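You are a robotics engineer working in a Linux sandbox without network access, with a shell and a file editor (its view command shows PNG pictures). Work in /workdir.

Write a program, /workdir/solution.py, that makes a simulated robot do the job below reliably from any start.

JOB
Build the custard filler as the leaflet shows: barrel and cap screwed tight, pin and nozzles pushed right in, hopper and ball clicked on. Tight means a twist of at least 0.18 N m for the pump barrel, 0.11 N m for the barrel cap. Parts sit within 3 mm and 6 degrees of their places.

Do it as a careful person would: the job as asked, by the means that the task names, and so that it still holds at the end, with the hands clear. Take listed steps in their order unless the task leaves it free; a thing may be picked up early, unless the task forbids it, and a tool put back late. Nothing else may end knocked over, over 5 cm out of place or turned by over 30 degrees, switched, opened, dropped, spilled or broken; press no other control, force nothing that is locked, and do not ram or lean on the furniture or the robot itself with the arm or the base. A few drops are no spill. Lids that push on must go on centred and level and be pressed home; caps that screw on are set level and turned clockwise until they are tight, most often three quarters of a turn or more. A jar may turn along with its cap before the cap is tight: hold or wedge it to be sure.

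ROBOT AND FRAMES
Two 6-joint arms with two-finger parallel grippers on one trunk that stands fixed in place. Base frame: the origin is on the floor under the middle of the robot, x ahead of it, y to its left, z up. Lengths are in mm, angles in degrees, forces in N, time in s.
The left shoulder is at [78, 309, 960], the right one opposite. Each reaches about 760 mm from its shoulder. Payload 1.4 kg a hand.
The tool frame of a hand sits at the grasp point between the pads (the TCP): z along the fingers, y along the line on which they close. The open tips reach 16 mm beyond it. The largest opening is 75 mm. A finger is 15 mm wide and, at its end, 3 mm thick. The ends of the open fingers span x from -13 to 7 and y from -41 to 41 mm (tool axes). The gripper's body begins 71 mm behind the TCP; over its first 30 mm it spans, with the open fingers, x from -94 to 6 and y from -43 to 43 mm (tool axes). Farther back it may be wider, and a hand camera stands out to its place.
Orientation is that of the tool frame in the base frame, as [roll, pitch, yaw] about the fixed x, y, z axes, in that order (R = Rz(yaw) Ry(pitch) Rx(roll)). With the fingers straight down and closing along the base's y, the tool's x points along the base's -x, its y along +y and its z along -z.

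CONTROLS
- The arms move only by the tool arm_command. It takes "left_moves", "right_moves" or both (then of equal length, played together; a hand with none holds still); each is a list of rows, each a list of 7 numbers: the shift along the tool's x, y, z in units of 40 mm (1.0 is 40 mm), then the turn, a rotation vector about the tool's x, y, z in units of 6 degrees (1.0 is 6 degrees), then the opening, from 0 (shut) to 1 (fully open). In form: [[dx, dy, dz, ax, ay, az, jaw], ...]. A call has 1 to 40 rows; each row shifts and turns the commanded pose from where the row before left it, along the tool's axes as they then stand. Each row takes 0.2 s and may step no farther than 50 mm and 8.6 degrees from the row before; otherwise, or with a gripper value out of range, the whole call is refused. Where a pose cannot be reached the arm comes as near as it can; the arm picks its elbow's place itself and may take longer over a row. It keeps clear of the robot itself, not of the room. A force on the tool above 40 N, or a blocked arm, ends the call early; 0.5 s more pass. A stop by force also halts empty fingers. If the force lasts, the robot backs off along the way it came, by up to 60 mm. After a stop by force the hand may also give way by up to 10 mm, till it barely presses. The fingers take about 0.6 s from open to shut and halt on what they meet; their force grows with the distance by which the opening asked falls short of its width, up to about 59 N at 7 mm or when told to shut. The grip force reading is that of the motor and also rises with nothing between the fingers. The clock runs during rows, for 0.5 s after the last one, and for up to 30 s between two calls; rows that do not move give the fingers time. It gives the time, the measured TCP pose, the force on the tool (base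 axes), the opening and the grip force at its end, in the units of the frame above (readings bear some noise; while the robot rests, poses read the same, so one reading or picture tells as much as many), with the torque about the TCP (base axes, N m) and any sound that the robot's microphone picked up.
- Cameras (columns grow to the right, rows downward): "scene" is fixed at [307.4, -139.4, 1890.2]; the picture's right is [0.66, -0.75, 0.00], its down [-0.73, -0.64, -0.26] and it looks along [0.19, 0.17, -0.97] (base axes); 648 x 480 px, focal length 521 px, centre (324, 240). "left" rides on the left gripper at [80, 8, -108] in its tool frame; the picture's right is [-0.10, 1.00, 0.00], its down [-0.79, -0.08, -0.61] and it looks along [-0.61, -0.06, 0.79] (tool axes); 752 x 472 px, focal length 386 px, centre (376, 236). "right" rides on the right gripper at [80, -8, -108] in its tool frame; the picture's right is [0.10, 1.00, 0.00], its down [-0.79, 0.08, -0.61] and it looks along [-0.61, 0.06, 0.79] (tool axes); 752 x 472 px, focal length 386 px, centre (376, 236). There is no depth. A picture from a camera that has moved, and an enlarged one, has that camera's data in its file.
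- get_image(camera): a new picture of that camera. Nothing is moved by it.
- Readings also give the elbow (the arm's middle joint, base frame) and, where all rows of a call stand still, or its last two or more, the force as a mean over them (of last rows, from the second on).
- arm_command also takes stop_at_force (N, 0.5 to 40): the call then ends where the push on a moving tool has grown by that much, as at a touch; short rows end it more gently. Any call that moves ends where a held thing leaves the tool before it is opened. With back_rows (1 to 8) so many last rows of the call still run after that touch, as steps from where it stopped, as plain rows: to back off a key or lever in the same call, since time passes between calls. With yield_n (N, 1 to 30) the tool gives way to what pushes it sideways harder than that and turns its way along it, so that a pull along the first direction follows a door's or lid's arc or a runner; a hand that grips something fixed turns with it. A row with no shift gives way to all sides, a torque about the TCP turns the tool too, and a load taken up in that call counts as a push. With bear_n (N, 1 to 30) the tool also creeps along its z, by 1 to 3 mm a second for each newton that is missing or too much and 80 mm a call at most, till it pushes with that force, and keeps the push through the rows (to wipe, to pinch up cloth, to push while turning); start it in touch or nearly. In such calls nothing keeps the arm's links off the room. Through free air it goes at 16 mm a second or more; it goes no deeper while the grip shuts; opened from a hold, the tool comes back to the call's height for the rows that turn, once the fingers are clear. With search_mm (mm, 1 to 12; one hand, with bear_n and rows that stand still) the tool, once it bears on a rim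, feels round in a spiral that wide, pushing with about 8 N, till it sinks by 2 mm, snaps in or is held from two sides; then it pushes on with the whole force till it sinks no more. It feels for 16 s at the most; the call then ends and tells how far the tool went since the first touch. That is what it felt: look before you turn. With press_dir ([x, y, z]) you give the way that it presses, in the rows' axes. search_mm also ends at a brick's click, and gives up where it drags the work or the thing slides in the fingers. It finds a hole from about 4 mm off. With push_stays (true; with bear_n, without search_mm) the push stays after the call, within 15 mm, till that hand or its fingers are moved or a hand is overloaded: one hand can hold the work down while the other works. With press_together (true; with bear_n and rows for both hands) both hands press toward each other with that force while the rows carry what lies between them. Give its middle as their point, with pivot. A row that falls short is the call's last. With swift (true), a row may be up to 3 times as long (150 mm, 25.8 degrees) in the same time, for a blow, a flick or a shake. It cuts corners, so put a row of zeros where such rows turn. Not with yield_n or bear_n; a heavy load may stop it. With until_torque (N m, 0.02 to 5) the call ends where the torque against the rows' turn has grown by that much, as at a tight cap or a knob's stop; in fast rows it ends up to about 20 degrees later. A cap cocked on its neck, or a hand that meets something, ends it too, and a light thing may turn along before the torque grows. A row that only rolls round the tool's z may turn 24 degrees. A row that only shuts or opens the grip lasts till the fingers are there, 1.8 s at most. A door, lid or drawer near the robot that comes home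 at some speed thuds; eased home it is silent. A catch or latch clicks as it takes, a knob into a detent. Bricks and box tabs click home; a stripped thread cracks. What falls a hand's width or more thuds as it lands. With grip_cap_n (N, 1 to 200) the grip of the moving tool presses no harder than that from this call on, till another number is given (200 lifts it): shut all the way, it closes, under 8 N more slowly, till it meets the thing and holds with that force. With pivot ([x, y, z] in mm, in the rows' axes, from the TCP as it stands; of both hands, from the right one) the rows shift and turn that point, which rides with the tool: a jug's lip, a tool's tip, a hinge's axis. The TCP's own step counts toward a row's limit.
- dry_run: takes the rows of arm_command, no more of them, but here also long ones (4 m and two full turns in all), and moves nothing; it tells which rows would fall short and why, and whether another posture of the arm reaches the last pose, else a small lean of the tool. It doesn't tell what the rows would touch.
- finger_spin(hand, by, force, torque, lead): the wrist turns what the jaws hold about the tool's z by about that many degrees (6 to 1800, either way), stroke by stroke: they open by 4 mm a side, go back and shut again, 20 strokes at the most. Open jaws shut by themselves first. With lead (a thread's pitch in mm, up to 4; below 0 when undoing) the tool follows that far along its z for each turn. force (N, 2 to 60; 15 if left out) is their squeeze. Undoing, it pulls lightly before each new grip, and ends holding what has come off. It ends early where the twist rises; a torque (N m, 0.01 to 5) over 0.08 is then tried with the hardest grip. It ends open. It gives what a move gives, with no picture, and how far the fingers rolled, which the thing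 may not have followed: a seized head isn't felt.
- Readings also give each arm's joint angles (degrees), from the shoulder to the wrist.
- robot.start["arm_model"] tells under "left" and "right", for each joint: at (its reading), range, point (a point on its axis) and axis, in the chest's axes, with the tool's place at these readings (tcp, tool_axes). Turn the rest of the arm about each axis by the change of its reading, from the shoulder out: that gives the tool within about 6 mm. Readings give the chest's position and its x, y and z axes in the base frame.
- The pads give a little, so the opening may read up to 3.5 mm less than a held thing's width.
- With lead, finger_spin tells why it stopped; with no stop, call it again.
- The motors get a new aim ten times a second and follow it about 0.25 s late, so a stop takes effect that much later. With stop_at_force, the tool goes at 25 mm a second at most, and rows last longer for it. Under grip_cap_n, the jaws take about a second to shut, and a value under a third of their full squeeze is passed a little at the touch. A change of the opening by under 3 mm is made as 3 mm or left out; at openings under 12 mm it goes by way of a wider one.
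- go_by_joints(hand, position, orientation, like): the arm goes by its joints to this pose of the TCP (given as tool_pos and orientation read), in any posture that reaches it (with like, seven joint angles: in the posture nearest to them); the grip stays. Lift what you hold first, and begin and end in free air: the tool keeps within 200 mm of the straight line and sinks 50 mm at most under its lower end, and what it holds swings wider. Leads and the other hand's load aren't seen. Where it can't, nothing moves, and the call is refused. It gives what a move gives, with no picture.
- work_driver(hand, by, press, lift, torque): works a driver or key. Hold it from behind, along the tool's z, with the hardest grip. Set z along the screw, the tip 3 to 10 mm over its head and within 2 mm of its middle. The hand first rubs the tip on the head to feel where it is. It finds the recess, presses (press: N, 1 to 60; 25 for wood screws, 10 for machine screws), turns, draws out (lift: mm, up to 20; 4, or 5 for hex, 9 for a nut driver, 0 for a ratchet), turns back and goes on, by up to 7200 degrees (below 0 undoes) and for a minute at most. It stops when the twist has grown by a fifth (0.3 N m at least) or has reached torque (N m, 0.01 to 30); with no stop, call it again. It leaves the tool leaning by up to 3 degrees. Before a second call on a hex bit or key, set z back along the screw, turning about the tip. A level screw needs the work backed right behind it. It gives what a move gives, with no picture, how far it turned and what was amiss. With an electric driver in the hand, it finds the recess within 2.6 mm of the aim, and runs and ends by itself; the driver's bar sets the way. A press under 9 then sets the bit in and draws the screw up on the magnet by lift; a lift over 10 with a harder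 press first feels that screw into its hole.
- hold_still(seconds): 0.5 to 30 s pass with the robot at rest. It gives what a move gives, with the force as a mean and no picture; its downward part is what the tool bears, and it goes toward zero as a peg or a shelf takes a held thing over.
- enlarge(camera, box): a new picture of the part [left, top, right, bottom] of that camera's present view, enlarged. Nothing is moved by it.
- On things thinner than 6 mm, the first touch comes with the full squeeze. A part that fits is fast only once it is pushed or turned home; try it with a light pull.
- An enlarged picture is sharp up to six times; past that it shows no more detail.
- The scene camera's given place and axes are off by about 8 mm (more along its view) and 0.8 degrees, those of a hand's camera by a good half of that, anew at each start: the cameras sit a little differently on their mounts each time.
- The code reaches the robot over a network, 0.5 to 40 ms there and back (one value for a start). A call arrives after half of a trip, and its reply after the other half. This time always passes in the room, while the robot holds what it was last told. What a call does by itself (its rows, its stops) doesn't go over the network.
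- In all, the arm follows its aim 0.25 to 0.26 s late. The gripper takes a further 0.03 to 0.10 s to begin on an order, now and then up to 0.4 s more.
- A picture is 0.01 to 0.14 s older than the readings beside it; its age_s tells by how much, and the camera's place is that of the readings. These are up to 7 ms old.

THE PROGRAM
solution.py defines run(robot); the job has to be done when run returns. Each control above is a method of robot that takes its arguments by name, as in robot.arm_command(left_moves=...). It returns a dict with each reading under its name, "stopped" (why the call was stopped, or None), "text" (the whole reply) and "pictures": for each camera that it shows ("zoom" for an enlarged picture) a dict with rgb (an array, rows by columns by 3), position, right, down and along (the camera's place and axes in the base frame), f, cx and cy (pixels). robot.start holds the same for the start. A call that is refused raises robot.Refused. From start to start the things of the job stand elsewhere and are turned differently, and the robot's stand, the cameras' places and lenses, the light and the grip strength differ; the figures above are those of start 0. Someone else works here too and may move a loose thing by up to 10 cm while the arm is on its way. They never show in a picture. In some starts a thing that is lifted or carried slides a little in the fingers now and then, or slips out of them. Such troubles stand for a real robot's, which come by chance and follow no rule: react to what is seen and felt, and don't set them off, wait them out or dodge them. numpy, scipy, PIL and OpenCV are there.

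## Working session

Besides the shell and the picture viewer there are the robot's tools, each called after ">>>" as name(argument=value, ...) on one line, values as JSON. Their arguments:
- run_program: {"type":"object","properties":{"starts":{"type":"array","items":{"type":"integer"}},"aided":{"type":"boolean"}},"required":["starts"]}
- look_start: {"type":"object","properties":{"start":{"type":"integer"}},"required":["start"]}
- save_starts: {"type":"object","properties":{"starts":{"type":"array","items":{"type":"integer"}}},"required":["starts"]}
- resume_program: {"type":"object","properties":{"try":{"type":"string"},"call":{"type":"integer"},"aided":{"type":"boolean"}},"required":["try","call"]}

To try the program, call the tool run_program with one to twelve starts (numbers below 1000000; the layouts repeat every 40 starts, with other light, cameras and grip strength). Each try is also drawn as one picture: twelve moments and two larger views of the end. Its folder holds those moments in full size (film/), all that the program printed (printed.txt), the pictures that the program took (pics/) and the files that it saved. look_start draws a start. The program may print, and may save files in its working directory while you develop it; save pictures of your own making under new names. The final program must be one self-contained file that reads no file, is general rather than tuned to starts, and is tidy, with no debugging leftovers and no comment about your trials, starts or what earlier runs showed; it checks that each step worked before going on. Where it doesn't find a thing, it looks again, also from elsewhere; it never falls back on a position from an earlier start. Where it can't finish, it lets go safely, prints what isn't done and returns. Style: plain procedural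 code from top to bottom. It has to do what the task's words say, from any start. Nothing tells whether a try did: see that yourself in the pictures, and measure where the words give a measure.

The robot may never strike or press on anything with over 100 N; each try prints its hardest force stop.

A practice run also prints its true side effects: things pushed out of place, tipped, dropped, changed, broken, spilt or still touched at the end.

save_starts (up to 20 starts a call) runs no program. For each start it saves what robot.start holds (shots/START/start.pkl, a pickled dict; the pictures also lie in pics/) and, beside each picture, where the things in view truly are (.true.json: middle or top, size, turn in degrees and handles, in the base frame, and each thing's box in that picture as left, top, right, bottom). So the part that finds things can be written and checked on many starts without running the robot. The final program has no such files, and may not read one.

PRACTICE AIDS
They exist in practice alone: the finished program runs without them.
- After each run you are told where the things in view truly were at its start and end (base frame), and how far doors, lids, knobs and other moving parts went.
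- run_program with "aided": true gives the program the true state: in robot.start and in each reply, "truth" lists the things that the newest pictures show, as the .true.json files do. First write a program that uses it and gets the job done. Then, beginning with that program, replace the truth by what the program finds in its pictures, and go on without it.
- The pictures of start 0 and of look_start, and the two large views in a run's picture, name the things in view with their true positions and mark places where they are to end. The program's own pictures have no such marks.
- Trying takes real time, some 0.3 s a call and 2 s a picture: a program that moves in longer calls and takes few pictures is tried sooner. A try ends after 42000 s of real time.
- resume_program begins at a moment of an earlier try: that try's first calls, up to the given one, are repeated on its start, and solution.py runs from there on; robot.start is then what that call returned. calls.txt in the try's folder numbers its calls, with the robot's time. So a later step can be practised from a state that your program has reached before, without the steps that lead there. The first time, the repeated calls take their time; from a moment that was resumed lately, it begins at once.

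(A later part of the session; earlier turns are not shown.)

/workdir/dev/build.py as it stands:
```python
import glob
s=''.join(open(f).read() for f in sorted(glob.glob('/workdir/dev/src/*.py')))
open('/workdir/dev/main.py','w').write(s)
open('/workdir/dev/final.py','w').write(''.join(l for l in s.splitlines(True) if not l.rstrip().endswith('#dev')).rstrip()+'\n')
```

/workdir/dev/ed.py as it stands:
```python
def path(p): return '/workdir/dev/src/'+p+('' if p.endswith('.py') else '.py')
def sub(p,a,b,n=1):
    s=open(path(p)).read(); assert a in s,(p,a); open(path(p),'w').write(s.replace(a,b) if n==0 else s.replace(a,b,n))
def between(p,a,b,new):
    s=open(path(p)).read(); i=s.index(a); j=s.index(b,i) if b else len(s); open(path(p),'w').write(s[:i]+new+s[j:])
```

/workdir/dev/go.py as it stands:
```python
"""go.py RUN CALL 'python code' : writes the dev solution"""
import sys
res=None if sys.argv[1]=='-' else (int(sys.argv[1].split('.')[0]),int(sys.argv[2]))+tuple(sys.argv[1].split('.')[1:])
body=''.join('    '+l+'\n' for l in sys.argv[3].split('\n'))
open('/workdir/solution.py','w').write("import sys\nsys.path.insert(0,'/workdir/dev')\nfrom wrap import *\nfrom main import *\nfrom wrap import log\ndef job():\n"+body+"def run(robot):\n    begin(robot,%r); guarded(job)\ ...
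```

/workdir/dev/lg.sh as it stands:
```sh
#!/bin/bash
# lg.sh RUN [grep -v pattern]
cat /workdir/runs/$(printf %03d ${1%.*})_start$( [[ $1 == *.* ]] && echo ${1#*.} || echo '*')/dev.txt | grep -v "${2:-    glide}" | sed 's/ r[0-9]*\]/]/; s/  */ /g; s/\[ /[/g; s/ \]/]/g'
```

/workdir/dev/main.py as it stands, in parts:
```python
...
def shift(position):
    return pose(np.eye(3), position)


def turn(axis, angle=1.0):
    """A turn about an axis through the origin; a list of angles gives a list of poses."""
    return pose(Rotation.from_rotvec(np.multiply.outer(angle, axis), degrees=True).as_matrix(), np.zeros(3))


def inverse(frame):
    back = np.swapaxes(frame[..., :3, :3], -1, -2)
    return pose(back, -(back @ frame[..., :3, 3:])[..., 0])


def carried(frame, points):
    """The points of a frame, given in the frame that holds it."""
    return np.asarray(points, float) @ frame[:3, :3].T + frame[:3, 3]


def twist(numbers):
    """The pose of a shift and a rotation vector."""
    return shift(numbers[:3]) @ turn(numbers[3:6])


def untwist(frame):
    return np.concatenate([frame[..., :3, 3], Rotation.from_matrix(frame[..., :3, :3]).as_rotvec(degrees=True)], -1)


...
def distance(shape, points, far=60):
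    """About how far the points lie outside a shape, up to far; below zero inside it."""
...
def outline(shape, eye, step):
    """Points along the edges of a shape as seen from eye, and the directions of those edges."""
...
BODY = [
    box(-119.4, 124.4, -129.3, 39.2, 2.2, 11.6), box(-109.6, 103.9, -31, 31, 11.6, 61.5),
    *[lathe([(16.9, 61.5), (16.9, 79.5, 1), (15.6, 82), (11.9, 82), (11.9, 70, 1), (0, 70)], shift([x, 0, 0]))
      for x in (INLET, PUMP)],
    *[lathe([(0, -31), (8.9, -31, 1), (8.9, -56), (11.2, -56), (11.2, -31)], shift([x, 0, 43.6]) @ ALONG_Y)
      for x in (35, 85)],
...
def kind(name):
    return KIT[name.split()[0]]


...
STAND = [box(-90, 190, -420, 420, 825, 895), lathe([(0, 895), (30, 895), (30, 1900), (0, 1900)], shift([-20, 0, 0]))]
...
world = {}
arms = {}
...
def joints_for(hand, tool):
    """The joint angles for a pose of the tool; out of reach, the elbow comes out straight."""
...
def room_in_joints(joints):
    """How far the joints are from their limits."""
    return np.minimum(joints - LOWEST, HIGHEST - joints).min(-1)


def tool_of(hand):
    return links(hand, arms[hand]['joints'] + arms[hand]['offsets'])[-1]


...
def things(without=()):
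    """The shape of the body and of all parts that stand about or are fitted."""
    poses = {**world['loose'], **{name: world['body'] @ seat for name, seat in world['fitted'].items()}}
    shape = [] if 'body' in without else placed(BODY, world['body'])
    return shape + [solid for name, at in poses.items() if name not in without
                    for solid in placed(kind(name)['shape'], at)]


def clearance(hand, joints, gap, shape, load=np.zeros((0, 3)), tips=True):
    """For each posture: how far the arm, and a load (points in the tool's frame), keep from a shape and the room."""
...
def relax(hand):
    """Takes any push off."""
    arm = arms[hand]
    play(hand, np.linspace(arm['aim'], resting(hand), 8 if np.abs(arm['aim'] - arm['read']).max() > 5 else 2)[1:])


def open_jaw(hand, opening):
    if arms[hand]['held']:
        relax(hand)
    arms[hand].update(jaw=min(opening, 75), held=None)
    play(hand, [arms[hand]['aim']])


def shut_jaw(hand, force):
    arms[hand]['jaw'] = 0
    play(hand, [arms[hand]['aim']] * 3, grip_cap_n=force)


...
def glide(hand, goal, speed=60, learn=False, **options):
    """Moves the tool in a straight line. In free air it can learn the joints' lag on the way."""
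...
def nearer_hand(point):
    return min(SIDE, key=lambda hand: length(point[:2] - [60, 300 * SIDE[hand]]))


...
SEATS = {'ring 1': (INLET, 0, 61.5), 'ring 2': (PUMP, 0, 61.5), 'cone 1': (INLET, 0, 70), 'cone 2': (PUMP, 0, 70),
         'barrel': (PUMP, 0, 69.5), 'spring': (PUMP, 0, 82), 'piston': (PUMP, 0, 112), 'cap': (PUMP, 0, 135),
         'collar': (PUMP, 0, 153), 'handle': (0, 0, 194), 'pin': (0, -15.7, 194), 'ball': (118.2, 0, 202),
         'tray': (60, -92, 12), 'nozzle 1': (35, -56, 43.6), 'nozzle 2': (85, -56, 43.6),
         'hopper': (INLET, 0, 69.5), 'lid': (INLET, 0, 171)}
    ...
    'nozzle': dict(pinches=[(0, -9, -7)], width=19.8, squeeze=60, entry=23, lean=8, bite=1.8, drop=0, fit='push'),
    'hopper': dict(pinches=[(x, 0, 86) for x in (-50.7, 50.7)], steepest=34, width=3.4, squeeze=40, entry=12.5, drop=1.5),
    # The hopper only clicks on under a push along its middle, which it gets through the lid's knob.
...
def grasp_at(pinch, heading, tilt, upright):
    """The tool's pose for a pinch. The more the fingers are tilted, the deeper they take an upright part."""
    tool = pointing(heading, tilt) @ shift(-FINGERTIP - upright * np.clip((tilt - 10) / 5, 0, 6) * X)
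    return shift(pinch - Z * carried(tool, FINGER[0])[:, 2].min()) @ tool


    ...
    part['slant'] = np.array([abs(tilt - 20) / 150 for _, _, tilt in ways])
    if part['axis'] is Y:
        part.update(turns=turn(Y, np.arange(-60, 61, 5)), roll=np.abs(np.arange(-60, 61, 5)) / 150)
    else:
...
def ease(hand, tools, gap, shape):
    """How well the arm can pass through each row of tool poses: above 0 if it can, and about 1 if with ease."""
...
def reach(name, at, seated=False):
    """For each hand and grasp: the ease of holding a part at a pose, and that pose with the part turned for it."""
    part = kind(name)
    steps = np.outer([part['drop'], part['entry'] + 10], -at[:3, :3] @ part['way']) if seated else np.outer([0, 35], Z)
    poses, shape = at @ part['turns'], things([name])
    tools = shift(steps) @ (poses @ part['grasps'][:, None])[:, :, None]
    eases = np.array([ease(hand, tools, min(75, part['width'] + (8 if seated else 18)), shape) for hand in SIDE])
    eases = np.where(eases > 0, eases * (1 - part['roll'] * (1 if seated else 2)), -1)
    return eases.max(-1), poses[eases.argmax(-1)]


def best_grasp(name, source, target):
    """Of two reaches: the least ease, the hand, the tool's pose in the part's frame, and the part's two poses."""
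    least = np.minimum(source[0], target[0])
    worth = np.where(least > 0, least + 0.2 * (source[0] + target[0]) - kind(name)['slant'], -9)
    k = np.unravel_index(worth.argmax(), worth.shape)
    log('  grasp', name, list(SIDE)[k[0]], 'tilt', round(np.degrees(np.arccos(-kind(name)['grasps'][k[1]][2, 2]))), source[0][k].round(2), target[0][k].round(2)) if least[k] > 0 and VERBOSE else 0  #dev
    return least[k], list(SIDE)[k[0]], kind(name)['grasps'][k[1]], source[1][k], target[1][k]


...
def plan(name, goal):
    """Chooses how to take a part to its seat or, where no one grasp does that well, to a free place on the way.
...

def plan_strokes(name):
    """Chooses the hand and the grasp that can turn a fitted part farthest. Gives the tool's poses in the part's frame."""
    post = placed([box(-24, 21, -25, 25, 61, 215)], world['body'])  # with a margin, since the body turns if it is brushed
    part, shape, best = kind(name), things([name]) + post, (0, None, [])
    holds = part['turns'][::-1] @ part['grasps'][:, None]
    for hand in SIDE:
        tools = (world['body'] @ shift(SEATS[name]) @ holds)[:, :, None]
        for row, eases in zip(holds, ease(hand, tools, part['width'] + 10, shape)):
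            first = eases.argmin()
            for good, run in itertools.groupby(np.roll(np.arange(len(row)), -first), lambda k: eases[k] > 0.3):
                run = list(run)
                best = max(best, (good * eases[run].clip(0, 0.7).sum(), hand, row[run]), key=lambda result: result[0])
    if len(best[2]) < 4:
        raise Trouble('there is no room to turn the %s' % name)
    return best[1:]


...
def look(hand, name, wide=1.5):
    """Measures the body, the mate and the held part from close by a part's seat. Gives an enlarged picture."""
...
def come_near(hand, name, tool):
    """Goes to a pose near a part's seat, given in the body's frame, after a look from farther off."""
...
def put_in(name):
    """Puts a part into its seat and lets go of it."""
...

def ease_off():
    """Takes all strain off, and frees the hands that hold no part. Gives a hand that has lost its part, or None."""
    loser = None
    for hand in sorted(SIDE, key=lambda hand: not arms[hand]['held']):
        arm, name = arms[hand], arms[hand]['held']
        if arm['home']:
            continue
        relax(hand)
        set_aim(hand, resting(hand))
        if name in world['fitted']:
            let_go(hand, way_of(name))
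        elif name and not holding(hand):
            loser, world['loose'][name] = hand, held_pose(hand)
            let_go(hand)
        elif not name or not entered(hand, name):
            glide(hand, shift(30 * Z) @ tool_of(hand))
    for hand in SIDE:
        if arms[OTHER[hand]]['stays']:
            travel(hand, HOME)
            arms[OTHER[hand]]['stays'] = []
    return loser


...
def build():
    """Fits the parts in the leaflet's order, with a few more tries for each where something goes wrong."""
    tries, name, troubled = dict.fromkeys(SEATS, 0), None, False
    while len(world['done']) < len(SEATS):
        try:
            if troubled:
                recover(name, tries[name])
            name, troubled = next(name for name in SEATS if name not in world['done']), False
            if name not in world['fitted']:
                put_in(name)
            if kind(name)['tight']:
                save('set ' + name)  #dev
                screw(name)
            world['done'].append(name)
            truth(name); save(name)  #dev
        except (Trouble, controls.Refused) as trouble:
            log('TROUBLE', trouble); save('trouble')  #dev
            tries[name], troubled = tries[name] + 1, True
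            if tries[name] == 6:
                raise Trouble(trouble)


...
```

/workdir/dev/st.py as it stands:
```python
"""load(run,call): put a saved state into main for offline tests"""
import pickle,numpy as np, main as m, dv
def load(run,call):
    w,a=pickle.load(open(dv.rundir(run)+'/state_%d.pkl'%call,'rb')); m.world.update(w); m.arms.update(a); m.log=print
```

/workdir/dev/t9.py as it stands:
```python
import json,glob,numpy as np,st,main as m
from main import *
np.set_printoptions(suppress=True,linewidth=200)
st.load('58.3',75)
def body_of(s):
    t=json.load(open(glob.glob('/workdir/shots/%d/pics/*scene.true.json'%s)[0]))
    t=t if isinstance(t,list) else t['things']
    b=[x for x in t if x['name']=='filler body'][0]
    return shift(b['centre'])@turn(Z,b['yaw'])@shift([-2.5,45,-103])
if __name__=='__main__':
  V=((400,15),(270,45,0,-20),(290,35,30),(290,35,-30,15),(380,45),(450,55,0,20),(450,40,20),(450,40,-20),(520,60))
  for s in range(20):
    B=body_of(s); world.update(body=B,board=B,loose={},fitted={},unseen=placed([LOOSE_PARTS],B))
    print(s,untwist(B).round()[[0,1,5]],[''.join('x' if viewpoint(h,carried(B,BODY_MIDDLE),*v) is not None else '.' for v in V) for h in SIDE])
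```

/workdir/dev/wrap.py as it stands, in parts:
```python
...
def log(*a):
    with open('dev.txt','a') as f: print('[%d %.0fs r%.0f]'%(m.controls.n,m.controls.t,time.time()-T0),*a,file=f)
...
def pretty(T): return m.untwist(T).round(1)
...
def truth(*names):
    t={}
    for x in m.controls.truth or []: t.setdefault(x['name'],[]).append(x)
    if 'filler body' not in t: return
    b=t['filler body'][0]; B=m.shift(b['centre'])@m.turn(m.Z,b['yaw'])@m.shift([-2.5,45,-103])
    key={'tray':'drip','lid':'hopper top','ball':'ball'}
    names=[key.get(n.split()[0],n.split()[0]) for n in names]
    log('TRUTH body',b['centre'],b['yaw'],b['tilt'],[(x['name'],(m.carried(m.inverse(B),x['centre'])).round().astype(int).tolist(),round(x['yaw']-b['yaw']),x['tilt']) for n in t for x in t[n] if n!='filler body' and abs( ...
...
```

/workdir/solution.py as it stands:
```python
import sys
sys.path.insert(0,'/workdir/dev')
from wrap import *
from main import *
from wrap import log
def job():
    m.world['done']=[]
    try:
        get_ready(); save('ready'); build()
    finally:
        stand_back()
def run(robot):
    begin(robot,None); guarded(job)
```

```bash
cd /workdir/dev; cat > t13.py <<'EOF'
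import st, sys, numpy as np, main as m
from main import *
np.set_printoptions(suppress=True,linewidth=200,precision=2)
st.load(sys.argv[1],int(sys.argv[2])); m.VERBOSE=False
for a in arms.values(): a['held']=None
print(untwist(world['body']).round())
for name in SEATS:
    if name in world['fitted']: continue
    goal=world['body']@shift(SEATS[name])
    s,t=reach(name,world['loose'][name]),reach(name,goal,True)
    print(name,'at',world['loose'][name][:3,3].round(),'src',s[0].max(1),'tgt',t[0].max(1),'both',np.minimum(s[0],t[0]).max(1),end=' ')
    try:
        r=plan(name,goal); print(r[0],r[-1],'tilt',round(np.degrees(np.arccos(-r[1][2,2]))),'' if r[-1] else r[3][:3,3].round())
    except Trouble as e: print(e)
    if name.startswith('nozzle') or name=='pin': print(s[0].round(2)); print(t[0].round(2))
    del world['loose'][name]; world['fitted'][name]=shift(SEATS[name])
EOF
time python3 t13.py 59.17 753
```

```text
[ 403. -365.  752.   -0.   -1. -136.]
pin at [  79. -538.  770.] src [-1.    1.15] tgt [-1.    0.95] both [-1.    0.76] right True tilt 26 
[[-1.   -1.   -1.   -1.   -1.   -1.   -1.   -1.   -1.   -1.  ]
 [ 1.15  1.13  1.11  1.09  1.02  0.95  0.88  0.8   0.73  0.58]]
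[[-1.   -1.   -1.   -1.   -1.   -1.   -1.   -1.   -1.   -1.  ]
 [ 0.07  0.12  0.16  0.26  0.39  0.53  0.65  0.76  0.87  0.95]]
ball at [ 165. -614.  747.] src [-1.    1.12] tgt [-1.    1.12] both [-1.    1.12] right True tilt 22 
tray at [ 305. -586.  750.] src [-1.    1.13] tgt [-1.    1.09] both [-1.    0.54] right True tilt 22 
nozzle 1 at [ 153. -504.  771.] src [-1.    0.89] tgt [-1.    0.58] both [-1. -1.] right False tilt 2 [ 147. -558.  760.]
[[-1.   -1.   -1.   -1.   -1.   -1.   -1.   -1.   -1.   -1.   -1.   -1.   -1.   -1.   -1.  ]
 [ 0.89  0.81  0.74  0.66  0.51  0.39  0.18  0.04 -1.   -1.   -1.   -1.   -1.   -1.   -1.  ]]
[[-1.   -1.   -1.   -1.   -1.   -1.   -1.   -1.   -1.   -1.   -1.   -1.   -1.   -1.   -1.  ]
 [-1.   -1.   -1.   -1.   -1.   -1.   -1.   -1.    0.18  0.4   0.58  0.31  0.05 -1.   -1.  ]]
nozzle 2 at [ 204. -456.  770.] src [-1.    0.34] tgt [-1. -1.] both [-1. -1.] the nozzle 2 is out of reach
[[-1.   -1.   -1.   -1.   -1.   -1.   -1.   -1.   -1.   -1.   -1.   -1.   -1.   -1.   -1.  ]
 [ 0.34  0.18  0.06 -1.   -1.   -1.   -1.   -1.   -1.   -1.   -1.   -1.   -1.   -1.   -1.  ]]
[[-1. -1. -1. -1. -1. -1. -1. -1. -1. -1. -1. -1. -1. -1. -1.]
 [-1. -1. -1. -1. -1. -1. -1. -1. -1. -1. -1. -1. -1. -1. -1.]]
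hopper at [ 727. -144.  751.] src [-1. -1.] tgt [-1.    1.14] both [-1. -1.] the hopper is out of reach
lid at [ 620. -248.  749.] src [-1.    1.11] tgt [-1.    1.12] both [-1.    1.11] right True tilt 34 
real	0m21.495s
user	0m34.844s
sys	0m0.405s
```

```bash
cd /workdir/dev; cat > t14.py <<'EOF'
import st, sys, numpy as np, main as m
from main import *
np.set_printoptions(suppress=True,linewidth=200,precision=1)
st.load('59.17',753); m.VERBOSE=False
for name in ('pin','ball','tray','nozzle 1'): del world['loose'][name]; world['fitted'][name]=shift(SEATS[name])
name='nozzle 2'; part=kind(name); goal=world['body']@shift(SEATS[name]); shape=things([name]); S=list(m.STAND)
for g,tilt in zip(part['grasps'],range(-2,55,4)):
    rows=[]
    for r,t in zip(range(-60,61,5),part['turns']):
        tools=goal@shift(np.outer([0,33],-Y))@t@g; j=joints_for('right',tools)
        m.STAND[:]=[]; a=clearance('right',j,28,shape,tips=False).min(); m.STAND[:]=S
        b=clearance('right',j,28,[],tips=False)
        rows.append((min(a,b.min(),room_in_joints(j).min()),r,a,*b,room_in_joints(j).min()))
    print(tilt,np.array(max(rows)),np.array(rows[12]))
name='hopper'; part=kind(name); at=world['loose'][name]
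for tilt in range(26,60,4):
    out=[]
    for p in part['pinches']:
        g=grasp_at(p,90,tilt,True); tools=shift(np.outer([0,35],Z))@(at@part['turns']@g)[:,None]; j=joints_for('right',tools)
        k=j[...,2].min(1).argmax(); out.append(j[k,0]); 
    print(tilt,*out)
EOF
python3 t14.py; python3 t9.py | cut -c1-30
```

```text
-2 [-15.1  30.  -13.3 -15.  -15.1  33.1] [-35.1   0.  -35.1  25.4   2.3  42. ]
2 [-20.6  30.  -15.7 -20.5 -20.6  28.9] [-27.3   0.  -27.3  19.1  -4.   38.5]
6 [-22.    5.  -22.    6.  -12.1  32.5] [-22.3   0.  -22.3  13.1 -10.   34.9]
10 [-19.2 -40.  -19.2  36.   33.4  31.2] [-20.5   0.  -20.5   7.4 -15.7  31.5]
14 [-16.4  -5.  -16.4   8.3 -14.8  31. ] [-21.    0.  -15.9   2.  -21.   28.1]
18 [-13.4 -30.  -13.4  30.    6.9  45.1] [-26.    0.  -10.9  -2.9 -26.   24.8]
22 [ -8.3 -30.   -8.3  22.5  -0.6  42.4] [-30.5   0.   -6.4  -7.4 -30.5  21.6]
26 [ -5.  -35.   -5.   19.3  -3.8  43.7] [-34.6   0.   -7.  -11.6 -34.6  18.4]
30 [ -4.  -50.   -4.   21.   -2.1  32.9] [-38.3   0.   -8.3 -15.2 -38.3  15.3]
34 [ -6.4 -60.   -3.5  16.7  -6.4  23.1] [-41.5   0.   -7.2 -18.4 -41.5  12.3]
38 [-15.1 -60.   -4.    8.  -15.1  25.4] [-43.5   0.   -2.3 -21.1 -43.5   9.4]
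42 [-14.7 -60.   -3.7  -0.4 -14.7  24.8] [-33.5   0.    5.  -23.3 -33.5   6.6]
46 [ -9.6 -60.   -2.6  -8.4  -9.6  22.2] [-30.5   0.   12.5 -23.5 -30.5   4. ]
50 [ -4.7 -60.   -1.1  -4.7  -4.5  19.6] [-33.2   0.   17.  -13.1 -33.2   1.5]
54 [ -5.4 -60.   -1.5   0.5  -5.4  17. ] [-28.7   0.   17.2 -12.4 -28.7  -0.7]
26 [ 17.8  78.7  13.8  75.2 113.1  60.9] [ 13.6  77.1  13.8  75.2 112.1  56.5]
30 [ 18.7  78.9  13.8  73.3 116.8  60.9] [ 14.6  77.2  13.8  73.  115.7  56.5]
34 [ 19.5  79.1  13.8  71.3 120.5  60.8] [ 15.5  77.5  13.8  70.8 119.3  56.4]
38 [ 20.4  79.4  13.8  69.2 124.2  60.6] [ 16.5  77.8  13.8  68.4 123.   56.2]
42 [ 21.3  79.9  13.8  67.  128.   60.2] [ 17.5  78.3  13.8  65.8 126.6  55.7]
46 [ 22.2  80.4  13.8  64.5 131.8  59.6] [ 18.5  78.9  13.8  63.1 130.3  55.1]
50 [ 14.5  66.2  43.3  21.9  76.4 -11.7] [ 12.6  66.1  43.2  22.9 106.9  14.7]
54 [ 14.2  61.9  54.4  11.2  75.4 -10.9] [ 11.7  62.   54.2  10.8 102.3   9.1]
58 [ 13.8  59.2  62.6   1.6  74.4 -10.1] [ 11.9  59.3  62.5   1.2 103.2   8.4]
0 [555.  42. -91.] ['xxxxx.xx.
1 [559.  34. -91.] ['xxxxx.xx.
2 [557.  39. -92.] ['xxxxx.xx.
3 [552.  40. -91.] ['xxxxx.xx.
4 [ 425. -362. -137.] ['.x.xxx
5 [558.  44. -92.] ['xxxxx.xx.
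6 [538.  45. -89.] ['xxxxx.xx.
7 [557. -58. -90.] ['.xxxx.xx.
8 [555.  36. -90.] ['xxxxx.xx.
9 [545.  37. -89.] ['xxxxx.xx.
10 [506. -13. -91.] ['xxxxx.xx
11 [559.  36. -89.] ['xxxxx.xx
12 [509. -15. -91.] ['xxxxx.xx
13 [549.  48. -89.] ['xxxxx.xx
14 [559. -48. -89.] ['.xxxx.xx
15 [541.  30. -91.] ['xxxxx.xx
16 [555.  36. -91.] ['xxxxx.xx
17 [ 410. -358. -135.] ['.x.xx
18 [549.  37. -89.] ['xxxxx.xx
19 [504.  83. -89.] ['xxxxx.xx
```

View /workdir/shots/17/pics/000_scene.png

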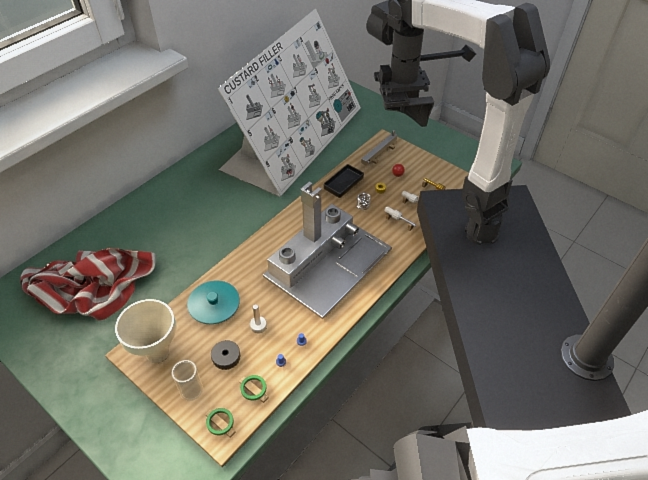

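```bash
cd /workdir/dev; cat > t14.py <<'EOF'
import st, sys, numpy as np, main as m, t9
from main import *
np.set_printoptions(suppress=True,linewidth=200,precision=2)
st.load('59.17',70); m.VERBOSE=False
def front_ease(body):
    kept, eases = dict(world), []
    for k, name in enumerate(SEATS):
        if kind(name)['way'] is Y:
            world.update(body=body, loose={}, fitted={n: shift(SEATS[n]) for n in list(SEATS)[:k]})
            eases.append(reach(name, body @ shift(SEATS[name]), True)[0].max())
    world.update(kept)
    return np.array(eases)
for s in (0,7,10,12,19,4,17):
    B=t9.body_of(s); world['board']=B; print(s,front_ease(B))
for s in (17,):
  B=t9.body_of(s); world['board']=B; middle=B@shift([0,-45,0])
  for a in (-40,0,40):
    for b in (-20,0,20):
        G=shift(40*turn(Z,a)[:3,0])@middle@turn(Z,b)@inverse(middle)@B
        print(s,a,b,front_ease(G), distance(things(['body']),carried(G,outline(BODY[:2],500*Z,10)[0])).min().round())
EOF
time python3 t14.py
```

```text
0 [0.88 1.1  1.1 ]
7 [0.92 1.11 1.1 ]
10 [0.92 1.11 1.1 ]
12 [0.92 1.11 1.1 ]
19 [0.93 1.11 1.1 ]
4 [0.95 1.04 0.12]
17 [ 0.95  0.64 -1.  ]
17 -40 -20 [0.94 1.09 1.07] 49.0
17 -40 0 [0.95 1.04 0.57] 50.0
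17 -40 20 [0.95 0.5  0.29] 37.0
17 0 -20 [0.94 1.09 1.08] 28.0
17 0 0 [0.95 1.07 0.75] 25.0
17 0 20 [0.95 0.73 0.25] 22.0
17 40 -20 [0.93 1.08 1.07] 25.0
17 40 0 [0.95 1.07 0.57] 11.0
17 40 20 [ 0.95  0.51 -1.  ] 23.0
real	0m14.240s
user	0m26.841s
sys	0m0.741s
```

```bash
cd /workdir/dev; cat > e.py <<'EOF'
from ed import *
sub('f_planning',"""def plan_strokes(name):""",'''def front_ease(body):
    """With the body at a pose: the ease of fitting the hardest of the parts that go in from the front."""
    kept, names, eases = dict(world), list(SEATS), []
    for name in (name for name in names if kind(name)['way'] is Y):
        world.update(body=body, loose={}, fitted={before: shift(SEATS[before]) for before in names[:names.index(name)]})
        eases.append(reach(name, body @ shift(SEATS[name]), True)[0].max())
    world.update(kept)
    return min(eases)


def plan_strokes(name):''')
sub('h_job',"""def ease_off():""",'''def make_room():
    """Sets the body a little aside, by its post, where the robot's own stand is too close to its front."""
    if front_ease(world['body']) > 0.3:
        return
    middle, edges = world['board'] @ shift(-45 * Y), outline(BODY[:2], 500 * Z, 10)[0]
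    goals = [shift(32 * turn(Z, heading)[:3, 0]) @ middle @ turn(Z, yaw) @ inverse(middle) @ world['board']
             for heading in (-40, 0, 40) for yaw in (-18, 0, 18)]
    goal = max(goals, key=lambda at: min(front_ease(at), distance(things(['body']), carried(at, edges)).min() / 25))
    hand = nearer_hand(goal[:3, 3])
    tools = np.array([grasp_at((0, 0, 182), heading, tilt, True) for heading in (0, 180) for tilt in (6, 18, 30)])
    tool = tools[ease(hand, np.array([world['body'], goal]) @ tools[:, None], 52, things(['body'])).argmax()]
    open_jaw(hand, 52)
    come_near(hand, 'handle', shift(40 * Z) @ tool)
    look(hand, 'handle')
    glide(hand, world['body'] @ tool, 40)
    shut_jaw(hand, 60)
    for at in (shift(20 * Z) @ world['body'], shift(20 * Z) @ goal, shift(-3 * Z) @ goal):
        glide(hand, at @ tool, 20)
        log('room', pretty(inverse(at @ tool) @ tool_of(hand)), arms[hand]['force'], arms[hand]['gap']); truth()  #dev
    relax(hand)
    open_jaw(hand, 52)
    world['body'] = goal
    glide(hand, shift(40 * Z) @ goal @ tool)
    look(hand, 'handle', 6)
    log('room', pretty(inverse(goal) @ world['body'])); truth()  #dev


def ease_off():''')
sub('h_job',"""            if name not in world['fitted']:
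                put_in(name)""","""            if not world['fitted'] and not tries[name]:
                make_room()
            if name not in world['fitted']:
                put_in(name)""")
sub('f_planning',"steepest=34, width=3.4,","width=3.4,")
sub('f_planning',"""    if part['axis'] is Y:
        part.update(turns""","""    if key == 'hopper':  # steep fingers lie along its round rim as a chord, which is a last resort
        steep = np.array([max(0, tilt - 34) for _, _, tilt in ways])
        part.update(grasps=shift(np.outer(steep, [0, 0.6, 0.25])) @ part['grasps'], slant=part['slant'] + (steep > 0))
    if part['axis'] is Y:
        part.update(turns""")
EOF
python3 e.py && python3 build.py && python3 t13.py 59.17 753 | grep "hopper\|lid"; python3 t13.py 59.10 792 | grep "hopper\|lid"; python3 go.py 59.17 70 "make_room(); save('room')
m.world['done']+=list(SEATS)[:-2]; m.make_room=lambda:0
build(); stand_back()"
```

```text
hopper at [ 727. -144.  751.] src [-1.   0.5] tgt [-1.    1.15] both [-1.   0.5] right True tilt 54 
lid at [ 620. -248.  749.] src [-1.    1.11] tgt [-1.    1.12] both [-1.    1.11] right True tilt 34 
hopper at [597. 366. 748.] src [ 1.14 -1.  ] tgt [1.14 1.12] both [ 1.14 -1.  ] left True tilt 30 
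lid at [594. 212. 745.] src [ 1.11 -1.  ] tgt [1.11 1.09] both [ 1.11 -1.  ] left True tilt 34 
```

>>> resume_program(try="059_start17", call=70, aided=true)

```text
start 17: the program ran to its end; ended at 337 s after 174 calls; force stops 0; side effects: none; picture: runs/060_start17/film.png
truly, at the start (base frame, mm): filler body middle [376.0, -328.0, 855.0], turned -135.0 degrees; valve cone middle [490.0, -92.0, 764.0], turned -135.0 degrees; seal ring middle [603.0, 21.0, 763.0], turned -135.0 degrees; valve cone middle [448.0, -135.0, 764.0], turned -135.0 degrees; seal ring middle [543.0, -39.0, 763.0], turned -135.0 degrees; return spring middle [275.0, -499.0, 767.0], turned -135.0 degrees; piston middle [532.0, -177.0, 788.0], turned -135.0 degrees; dose collar middle [226.0, -549.0, 759.0], turned -135.0 degrees; pump handle middle [208.0, -687.0, 776.0], turned -135.0 degrees; pivot pin middle [97.0, -541.0, 772.0], turned -135.0 degrees; drip catcher middle [315.0, -581.0, 761.0], turned -135.0 degrees; filling nozzle middle [197.0, -436.0, 772.0], turned -135.0 degrees; filling nozzle middle [148.0, -486.0, 772.0], turned -135.0 degrees; hopper top middle [625.0, -240.0, 767.0], turned -135.0 degrees; pump barrel middle [659.0, -49.0, 789.0], turned -135.0 degrees; barrel cap middle [596.0, -113.0, 761.0], turned -135.0 degrees
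truly, at the end (base frame, mm): filler body middle [398.0, -335.0, 855.0], turned -146.0 degrees; valve cone middle [490.0, -92.0, 764.0], turned -135.0 degrees; seal ring middle [603.0, 21.0, 763.0], turned -135.0 degrees; valve cone middle [448.0, -135.0, 764.0], turned -135.0 degrees; seal ring middle [543.0, -39.0, 763.0], turned -135.0 degrees; return spring middle [275.0, -499.0, 767.0], turned -135.0 degrees; piston middle [533.0, -177.0, 788.0], turned -135.0 degrees; dose collar middle [226.0, -549.0, 759.0], turned -135.0 degrees; pump handle middle [208.0, -687.0, 776.0], turned -135.0 degrees; pivot pin middle [98.0, -541.0, 772.0], turned -135.0 degrees; drip catcher middle [315.0, -581.0, 761.0], turned -135.0 degrees; filling nozzle middle [197.0, -436.0, 772.0], turned -135.0 degrees; filling nozzle middle [148.0, -486.0, 772.0], turned -135.0 degrees; hopper top middle [492.0, -325.0, 938.0], turned -128.0 degrees; pump barrel middle [660.0, -49.0, 789.0], turned -135.0 degrees; barrel cap middle [596.0, -113.0, 761.0], turned -135.0 degrees
```

```bash
cd /workdir/dev; ./lg.sh 60 "    glide\|trim\|  fit\|search" | cut -c1-200
```

```text
[75 123s] look handle 
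[79 125s] look handle 
[82 131s] room [9.9 -1. 13.9 -0.6 0.8 -0.] [-0.4 2.2 -15.] 32.0
[82 131s] TRUTH body [376.0, -328.0, 855.0] -135.0 0 []
[83 135s] room [-0.2 12. 16.6 -3.5 0.5 -5.7] [-0.8 5.8 -9.8] 32.0
[83 135s] TRUTH body [398.0, -335.0, 855.0] -146.0 0 []
[84 137s] room [-10.1 12.4 -2.7 -2.9 -1.5 -5.7] [1.8 2.1 4.4] 32.0
[84 137s] TRUTH body [398.0, -335.0, 855.0] -146.0 0 []
[90 142s] look handle 
[90 142s] room [-5.5 -12. 4.4 0.7 -1.2 2.3]
[90 142s] TRUTH body [398.0, -335.0, 855.0] -146.0 0 []
[90 142s] STATE room
[90 142s] grasp hopper right tilt 54 0.48 1.14
[101 157s] pick miss [1.5 -1.5 -1.4 0.2 0.6 0.1]
[102 160s] gap 5.3 for 3.4 [3.8 -2.3 0.3 0.2 0.5 -0.]
[109 172s] look hopper [24.1 -47.1 52.8 0.1 -0.4 1.3] verr 
[115 179s] TROUBLE the body is not to be seen from the seat of the hopper
[115 179s] STATE trouble
[123 190s] find_body () 0.65 [-3.6 28.2 -11. 0. 0. -10.1]
[127 203s] look hopper [19.5 -36.5 54.2 0.1 0.2 -0.1] verr 
[133 210s] TROUBLE the body is not to be seen from the seat of the hopper
[133 210s] STATE trouble
[146 230s] find_body () 0.59 [-3.7 28.1 -11.1 0. 0. -10.2]
[146 230s] grasp hopper right tilt 22 1.13 1.12
[157 248s] pick miss [-0.2 -0.5 0.3 0.2 -0.2 -0.1]
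[158 250s] gap 3.9 for 3.4 [1.3 -0.5 2.3 -0.1 -0. -0.2]
[165 257s] look hopper [4.7 8.9 25.2 0.1 -1.4 -4.] verr 
[171 262s] look hopper [1.6 -2.5 20.7 -0.4 -0.3 -0.3] verr 
[175 268s] dip 0.0 [0.7 0.1 5.2 -0.7 -1.4 -0.4]
[178 269s] look hopper [-0.1 -0.3 5.4 -0.7 -1.1 -1.] verr 
[178 269s] STATE entered hopper
[179 271s] feed 0.5 [-2. 0.3 2. 0.1 0.4 0.] [1.9 -0.1 -0.1]
[185 275s] look hopper 
[185 275s] SEATED hopper 0.64 [-1.7 0.3 0.4 0.5 0.1 -0.] verr 
[185 275s] TRUTH body [398.0, -335.0, 855.0] -146.0 0 []
[185 275s] STATE hopper
[185 275s] grasp lid right tilt 34 1.08 1.11
[196 289s] pick miss [2.3 -1.2 0.8 0.2 0.3 -0.1]
[197 291s] gap 22.5 for 23 [2. -0.8 1.2 0.1 0.2 -0.]
[204 299s] look lid [40.8 -26.9 45.7 -1.5 -0.4 -0.9] [-1.8 1.2 0.6] verr [0.4 0.9 0.3]
[210 305s] look lid [2.4 -3.4 11.6 -0.7 -1.2 0.3] [-1.9 1.1 0.1] verr [0.1 0.5 -0.3]
[215 309s] look lid [-1.7 -2.2 18.1 -0.1 0. 0.] [-1.5 0.9 0.1] verr [-0.2 0.5 0.1]
[217 312s] dip 0.0 [-0.1 -1.2 3.3 -0.8 -1.9 -0.3]
[220 313s] look lid [-0. -1.2 2.2 -0.5 -1.7 -0.3] [-2.2 1.2 1.2] verr [-0.3 1.1 0.4]
[220 313s] STATE entered lid
[224 316s] look lid [-0.5 -0.6 0.3 0.1 -0.2 -0.2] [-1.5 0.8 0.6] verr [0.4 1.1 -0.1]
[224 316s] PUSH 4 [-0.5 -0.6 0.3 0.1 -0.2 -0.2] [1.08 -0.01 6.91] 25.0
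[224 316s] TRUTH body [398.0, -335.0, 855.0] -146.0 0 [('hopper top', [-82, -1, 187], 18, 0)]
[228 320s] look lid [-0.4 -0.8 0.5 0.1 -0.2 -0.2] [-1.3 0.8 0.2] verr [0. 0.2 -0.3]
[228 320s] PUSH 8 [-0.4 -0.8 0.5 0.1 -0.2 -0.2] [0.76 0.41 10.6] 49.0
[228 320s] TRUTH body [398.0, -335.0, 855.0] -146.0 0 [('hopper top', [-82, 0, 187], 18, 0)]
[232 323s] look lid [-0.4 -0.8 0.7 0.2 -0.2 -0.1] [-1.3 0.8 -0.2] verr [0.1 0.1 -0.5]
[232 323s] PUSH 12 [-0.4 -0.8 0.7 0.2 -0.2 -0.1] [0.35 0.12 14.83] 70.0
[232 323s] TRUTH body [398.0, -335.0, 855.0] -146.0 0 [('hopper top', [-82, 0, 187], 18, 0)]
[233 325s] SOUND heard: snap
[240 331s] look lid [-1.3 0.8 -0.2] 
[240 331s] SEATED lid 0.73 [-1.8 0.3 0.4 0. 0.5 0.] verr [-0.6 1. 0.4]
[240 331s] TRUTH body [398.0, -335.0, 855.0] -146.0 0 [('hopper top', [-81, -1, 186], 18, 0)]
[240 331s] STATE lid
```

```bash
cd /workdir/dev; cat > e.py <<'EOF'
from ed import *
between('h_job',"    for at in (shift(20 * Z) @ world['body']","    log('room', pretty(inverse(goal) @ world['body']))","""    glide(hand, shift(20 * Z) @ tool_of(hand), 20)
    glide(hand, shift(20 * Z) @ goal @ tool, 20)
    lag = untwist(inverse(goal) @ tool_of(hand) @ inverse(tool))
    glide(hand, shift(20 * Z) @ goal @ twist(-0.8 * lag * [1, 1, 0, 0, 0, 1]) @ tool, 20)
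    relax(hand)
    world['body'] = goal @ twist(untwist(inverse(goal) @ tool_of(hand) @ inverse(tool)) * [1, 1, 0, 0, 0, 1])
    log('room', lag.round(1), pretty(inverse(goal) @ world['body'])); truth()  #dev
    open_jaw(hand, 52)
    glide(hand, shift(40 * Z) @ tool_of(hand))
    look(hand, 'handle', 6)
""")
sub('h_job',"Sets the body a little aside","Draws the body a little aside")
between('f_planning',"    if key == 'hopper':  # steep","    if part['axis'] is Y:\n        part.update(turns","""    # Steep fingers lie along the hopper's round rim as a chord. They only serve to fetch it from far off.
    part['steep'] = np.array([max(0, tilt - 34) * (key == 'hopper') for _, _, tilt in ways])
    part['grasps'] = shift(np.outer(part['steep'], [0, 0.6, 0.25])) @ part['grasps']
""")
sub('f_planning',"    eases = np.where(eases > 0, eases * (1","    eases[:, (part['steep'] > 0) & seated] = -1\n    eases = np.where(eases > 0, eases * (1")
sub('f_planning',"- kind(name)['slant'], -9)","- kind(name)['slant'] - kind(name)['steep'] / 15, -9)")
EOF
python3 e.py && python3 build.py && python3 t13.py 59.17 753 | grep "hopper\|lid"; python3 t13.py 59.10 792 | grep "hopper\|lid";  python3 t13.py 59.7 556 | grep "^[a-z]"; python3 go.py - 0 "m.world['done']=[]
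try:
    get_ready(); save('ready'); build()
finally:
    stand_back()"; cat ../solution.py
```

```text
hopper at [ 727. -144.  751.] src [-1.   0.5] tgt [-1.    1.14] both [-1. -1.] right False tilt 54 [ 576. -139.  750.]
lid at [ 620. -248.  749.] src [-1.    1.11] tgt [-1.    1.12] both [-1.    1.11] right True tilt 34 
hopper at [597. 366. 748.] src [ 1.14 -1.  ] tgt [1.12 0.69] both [ 1.12 -1.  ] left True tilt 30 
lid at [594. 212. 745.] src [ 1.11 -1.  ] tgt [1.11 1.09] both [ 1.11 -1.  ] left True tilt 34 
spring at [ 555. -267.  744.] src [-1.    1.12] tgt [0.62 1.09] both [-1.    1.09] right True tilt 30 
piston at [515. 147. 747.] src [1.15 1.11] tgt [0.48 1.13] both [0.48 1.11] right True tilt 50 
cap at [518. 237. 745.] src [ 1.1 -1. ] tgt [0.33 1.08] both [-1. -1.] left False tilt 22 [417. 153. 748.]
collar at [ 550. -339.  747.] src [-1.   1.1] tgt [0.46 1.08] both [-1.    1.07] right True tilt 42 
handle at [ 637. -397.  755.] src [-1.    1.09] tgt [-1.    1.14] both [-1.    1.09] right True tilt 42 
pin at [ 437. -422.  768.] src [-1.    1.15] tgt [0.6  0.92] both [-1.    0.92] right True tilt 34 
ball at [ 549. -415.  745.] src [-1.   1.1] tgt [-1.    1.09] both [-1.    1.09] right True tilt 34 
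tray at [ 635. -300.  746.] src [-1.   0.9] tgt [1.08 1.11] both [-1.   0.9] right True tilt 30 
nozzle 1 at [ 467. -346.  768.] src [-1.    1.15] tgt [1.08 1.1 ] both [-1.   1.1] right True tilt 46 
nozzle 2 at [ 471. -277.  769.] src [0.32 1.15] tgt [0.92 1.1 ] both [0.32 1.06] right True tilt 46 
hopper at [629. 315. 746.] src [ 1.13 -1.  ] tgt [0.84 0.65] both [ 0.84 -1.  ] left True tilt 34 
lid at [630. 163. 745.] src [ 1.1 -1. ] tgt [1.1  1.09] both [ 1.09 -1.  ] left True tilt 46 
import sys
sys.path.insert(0,'/workdir/dev')
from wrap import *
from main import *
from wrap import log
def job():
    m.world['done']=[]
    try:
        get_ready(); save('ready'); build()
    finally:
        stand_back()
def run(robot):
    begin(robot,None); guarded(job)
```

>>> run_program(starts=[4,7,12,19], aided=true)

```text
start 4: the program ran to its end; ended at 1082 s after 830 calls; force stops 0; side effects: cf spring is still touched; picture: runs/061_start4/film.png
truly, at the start (base frame, mm): filler body middle [392.0, -331.0, 855.0], turned -137.0 degrees; valve cone middle [513.0, -99.0, 764.0], turned -137.0 degrees; seal ring middle [629.0, 11.0, 763.0], turned -137.0 degrees; valve cone middle [470.0, -141.0, 764.0], turned -137.0 degrees; seal ring middle [568.0, -48.0, 763.0], turned -137.0 degrees; return spring middle [287.0, -500.0, 767.0], turned -137.0 degrees; piston middle [553.0, -185.0, 788.0], turned -137.0 degrees; dose collar middle [236.0, -548.0, 759.0], turned -137.0 degrees; pump handle middle [214.0, -686.0, 776.0], turned -137.0 degrees; pivot pin middle [107.0, -536.0, 772.0], turned -137.0 degrees; drip catcher middle [323.0, -582.0, 761.0], turned -137.0 degrees; filling nozzle middle [211.0, -434.0, 772.0], turned -137.0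 degrees; filling nozzle middle [160.0, -483.0, 772.0], turned -137.0 degrees; hopper top middle [643.0, -252.0, 767.0], turned -137.0 degrees; pump barrel middle [684.0, -62.0, 789.0], turned -137.0 degrees; barrel cap middle [619.0, -124.0, 761.0], turned -137.0 degrees
truly, at the end (base frame, mm): filler body middle [434.0, -347.0, 855.0], turned -157.0 degrees; valve cone middle [389.0, -415.0, 834.0], turned 131.0 degrees; seal ring middle [389.0, -415.0, 818.0], turned -126.0 degrees; valve cone middle [528.0, -356.0, 834.0], turned 126.0 degrees; seal ring middle [527.0, -355.0, 818.0], turned 154.0 degrees; return spring middle [387.0, -420.0, 944.0], turned -106.0 degrees; piston middle [554.0, -185.0, 788.0], turned -137.0 degrees; dose collar middle [236.0, -548.0, 759.0], turned -137.0 degrees; pump handle middle [215.0, -686.0, 776.0], turned -137.0 degrees; pivot pin middle [108.0, -536.0, 772.0], turned -137.0 degrees; drip catcher middle [324.0, -582.0, 761.0], turned -137.0 degrees; filling nozzle middle [211.0, -434.0, 772.0], turned -137.0 degrees; filling nozzle middle [160.0, -483.0, 772.0], turned -137.0 degrees; hopper top middle [644.0, -251.0, 767.0], turned -137.0 degrees; pump barrel middle [390.0, -415.0, 859.0], turned -135.0 degrees; barrel cap middle [619.0, -123.0, 761.0], turned -137.0 degrees
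    ~~~~~~~~~^^^^^^
  File "/workdir/dev/main.py", line 1337, in put_aside
    raise Trouble('there is no room to set the %s down' % arm['held'])
main.Trouble: there is no room to set the spring down

start 7: the program ran to its end; ended at 1085 s after 780 calls; force stops 0; side effects: none; picture: runs/061_start7/film.png
truly, at the start (base frame, mm): filler body middle [512.0, -61.0, 855.0], turned -90.0 degrees; valve cone middle [425.0, 186.0, 764.0], turned -90.0 degrees; seal ring middle [424.0, 346.0, 763.0], turned -90.0 degrees; valve cone middle [425.0, 126.0, 764.0], turned -90.0 degrees; seal ring middle [424.0, 261.0, 763.0], turned -90.0 degrees; return spring middle [563.0, -253.0, 767.0], turned -90.0 degrees; piston middle [515.0, 156.0, 788.0], turned -90.0 degrees; dose collar middle [563.0, -323.0, 759.0], turned -90.0 degrees; pump handle middle [649.0, -433.0, 776.0], turned -90.0 degrees; pivot pin middle [467.0, -409.0, 772.0], turned -90.0 degrees; drip catcher middle [648.0, -283.0, 761.0], turned -90.0 degrees; filling nozzle middle [463.0, -264.0, 772.0], turned -90.0 degrees; filling nozzle middle [463.0, -334.0, 772.0], turned -90.0 degrees; hopper top middle [625.0, 177.0, 767.0], turned -90.0 degrees; pump barrel middle [514.0, 336.0, 789.0], turned -90.0 degrees; barrel cap middle [514.0, 246.0, 761.0], turned -90.0 degrees
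truly, at the end (base frame, mm): filler body middle [511.0, -61.0, 855.0], turned -90.0 degrees; valve cone middle [555.0, 22.0, 834.0], turned -65.0 degrees; seal ring middle [556.0, -128.0, 818.0], turned -178.0 degrees; valve cone middle [558.0, -128.0, 834.0], turned -123.0 degrees; seal ring middle [556.0, 22.0, 818.0], turned -154.0 degrees; return spring middle [455.0, -241.0, 767.0], turned 26.0 degrees; piston middle [515.0, 156.0, 788.0], turned -90.0 degrees; dose collar middle [563.0, -323.0, 759.0], turned -90.0 degrees; pump handle middle [649.0, -433.0, 776.0], turned -90.0 degrees; pivot pin middle [467.0, -408.0, 772.0], turned -90.0 degrees; drip catcher middle [648.0, -283.0, 761.0], turned -90.0 degrees; filling nozzle middle [463.0, -264.0, 772.0], turned -90.0 degrees; filling nozzle middle [464.0, -334.0, 772.0], turned -90.0 degrees; hopper top middle [625.0, 177.0, 767.0], turned -90.0 degrees; pump barrel middle [557.0, -128.0, 859.0], turned -96.0 degrees; barrel cap middle [514.0, 246.0, 761.0], turned -90.0 degrees
  get_ready(); save('ready'); build()
                                ~~~~~^^
  File "/workdir/dev/main.py", line 1891, in build
    raise Trouble(trouble)
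main.Trouble: the spring is not to be found

start 12: the program ran to its end; ended at 2004 s after 1609 calls; force stops 0; side effects: none; picture: runs/061_start12/film.png
truly, at the start (base frame, mm): filler body middle [464.0, -17.0, 855.0], turned -91.0 degrees; valve cone middle [382.0, 232.0, 764.0], turned -91.0 degrees; seal ring middle [384.0, 392.0, 763.0], turned -91.0 degrees; valve cone middle [381.0, 172.0, 764.0], turned -91.0 degrees; seal ring middle [383.0, 307.0, 763.0], turned -91.0 degrees; return spring middle [512.0, -210.0, 767.0], turned -91.0 degrees; piston middle [472.0, 201.0, 788.0], turned -91.0 degrees; dose collar middle [511.0, -280.0, 759.0], turned -91.0 degrees; pump handle middle [595.0, -391.0, 776.0], turned -91.0 degrees; pivot pin middle [413.0, -364.0, 772.0], turned -91.0 degrees; drip catcher middle [597.0, -241.0, 761.0], turned -91.0 degrees; filling nozzle middle [412.0, -219.0, 772.0], turned -91.0 degrees; filling nozzle middle [411.0, -289.0, 772.0], turned -91.0 degrees; hopper top middle [582.0, 220.0, 767.0], turned -91.0 degrees; pump barrel middle [474.0, 381.0, 789.0], turned -91.0 degrees; barrel cap middle [473.0, 291.0, 761.0], turned -91.0 degrees
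truly, at the end (base frame, mm): filler body middle [468.0, -16.0, 855.0], turned -90.0 degrees; valve cone middle [513.0, -84.0, 834.0], turned -16.0 degrees; seal ring middle [513.0, -84.0, 818.0], turned -63.0 degrees; seal ring middle [514.0, 65.0, 818.0], turned -174.0 degrees; return spring middle [511.0, -85.0, 849.0], turned -62.0 degrees; piston middle [513.0, -84.0, 900.0], turned -122.0 degrees; dose collar middle [513.0, -84.0, 912.0], turned -72.0 degrees; pump handle middle [512.0, -74.0, 953.0], turned -90.0 degrees; pivot pin middle [509.0, -15.0, 945.0], turned -91.0 degrees; drip catcher middle [421.0, -75.0, 773.0], turned -90.0 degrees; filling nozzle middle [438.0, -99.0, 796.0], turned -90.0 degrees; filling nozzle middle [437.0, -49.0, 796.0], turned -90.0 degrees; hopper top middle [514.0, 65.0, 938.0], turned -108.0 degrees; pump barrel middle [513.0, -84.0, 859.0], turned -82.0 degrees; barrel cap middle [513.0, -84.0, 896.0], turned -69.0 degrees; ball grip middle [512.0, -134.0, 968.0], turned -60.0 degrees

start 19: the program ran to its end; ended at 1601 s after 1224 calls; force stops 0; side effects: none; picture: runs/061_start19/film.png
truly, at the start (base frame, mm): filler body middle [459.0, 80.0, 855.0], turned -89.0 degrees; valve cone middle [369.0, 326.0, 764.0], turned -89.0 degrees; seal ring middle [366.0, 486.0, 763.0], turned -89.0 degrees; valve cone middle [370.0, 266.0, 764.0], turned -89.0 degrees; seal ring middle [368.0, 401.0, 763.0], turned -89.0 degrees; return spring middle [513.0, -112.0, 767.0], turned -89.0 degrees; piston middle [460.0, 297.0, 788.0], turned -89.0 degrees; dose collar middle [514.0, -182.0, 759.0], turned -89.0 degrees; pump handle middle [602.0, -290.0, 776.0], turned -89.0 degrees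; pivot pin middle [419.0, -269.0, 772.0], turned -89.0 degrees; drip catcher middle [599.0, -140.0, 761.0], turned -89.0 degrees; filling nozzle middle [413.0, -124.0, 772.0], turned -89.0 degrees; filling nozzle middle [415.0, -194.0, 772.0], turned -89.0 degrees; hopper top middle [569.0, 320.0, 767.0], turned -89.0 degrees; pump barrel middle [456.0, 477.0, 789.0], turned -89.0 degrees; barrel cap middle [458.0, 387.0, 761.0], turned -89.0 degrees
truly, at the end (base frame, mm): filler body middle [459.0, 80.0, 855.0], turned -89.0 degrees; valve cone middle [504.0, 13.0, 834.0], turned -13.0 degrees; seal ring middle [505.0, 14.0, 818.0], turned -29.0 degrees; valve cone middle [502.0, 162.0, 834.0], turned -11.0 degrees; seal ring middle [502.0, 163.0, 818.0], turned -159.0 degrees; return spring middle [503.0, 13.0, 849.0], turned -69.0 degrees; piston middle [504.0, 13.0, 900.0], turned -113.0 degrees; dose collar middle [504.0, 13.0, 912.0], turned -41.0 degrees; pump handle middle [506.0, 24.0, 953.0], turned -88.0 degrees; pivot pin middle [428.0, -268.0, 769.0], turned -78.0 degrees; drip catcher middle [599.0, -140.0, 761.0], turned -89.0 degrees; filling nozzle middle [413.0, -124.0, 772.0], turned -89.0 degrees; filling nozzle middle [415.0, -194.0, 772.0], turned -89.0 degrees; hopper top middle [569.0, 320.0, 767.0], turned -89.0 degrees; pump barrel middle [505.0, 13.0, 859.0], turned -81.0 degrees; barrel cap middle [505.0, 13.0, 896.0], turned -38.0 degrees

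    get_ready(); save('ready'); build()
                                ~~~~~^^
  File "/workdir/dev/main.py", line 1891, in build
    raise Trouble(trouble)
main.Trouble: the pin is not to be found
```

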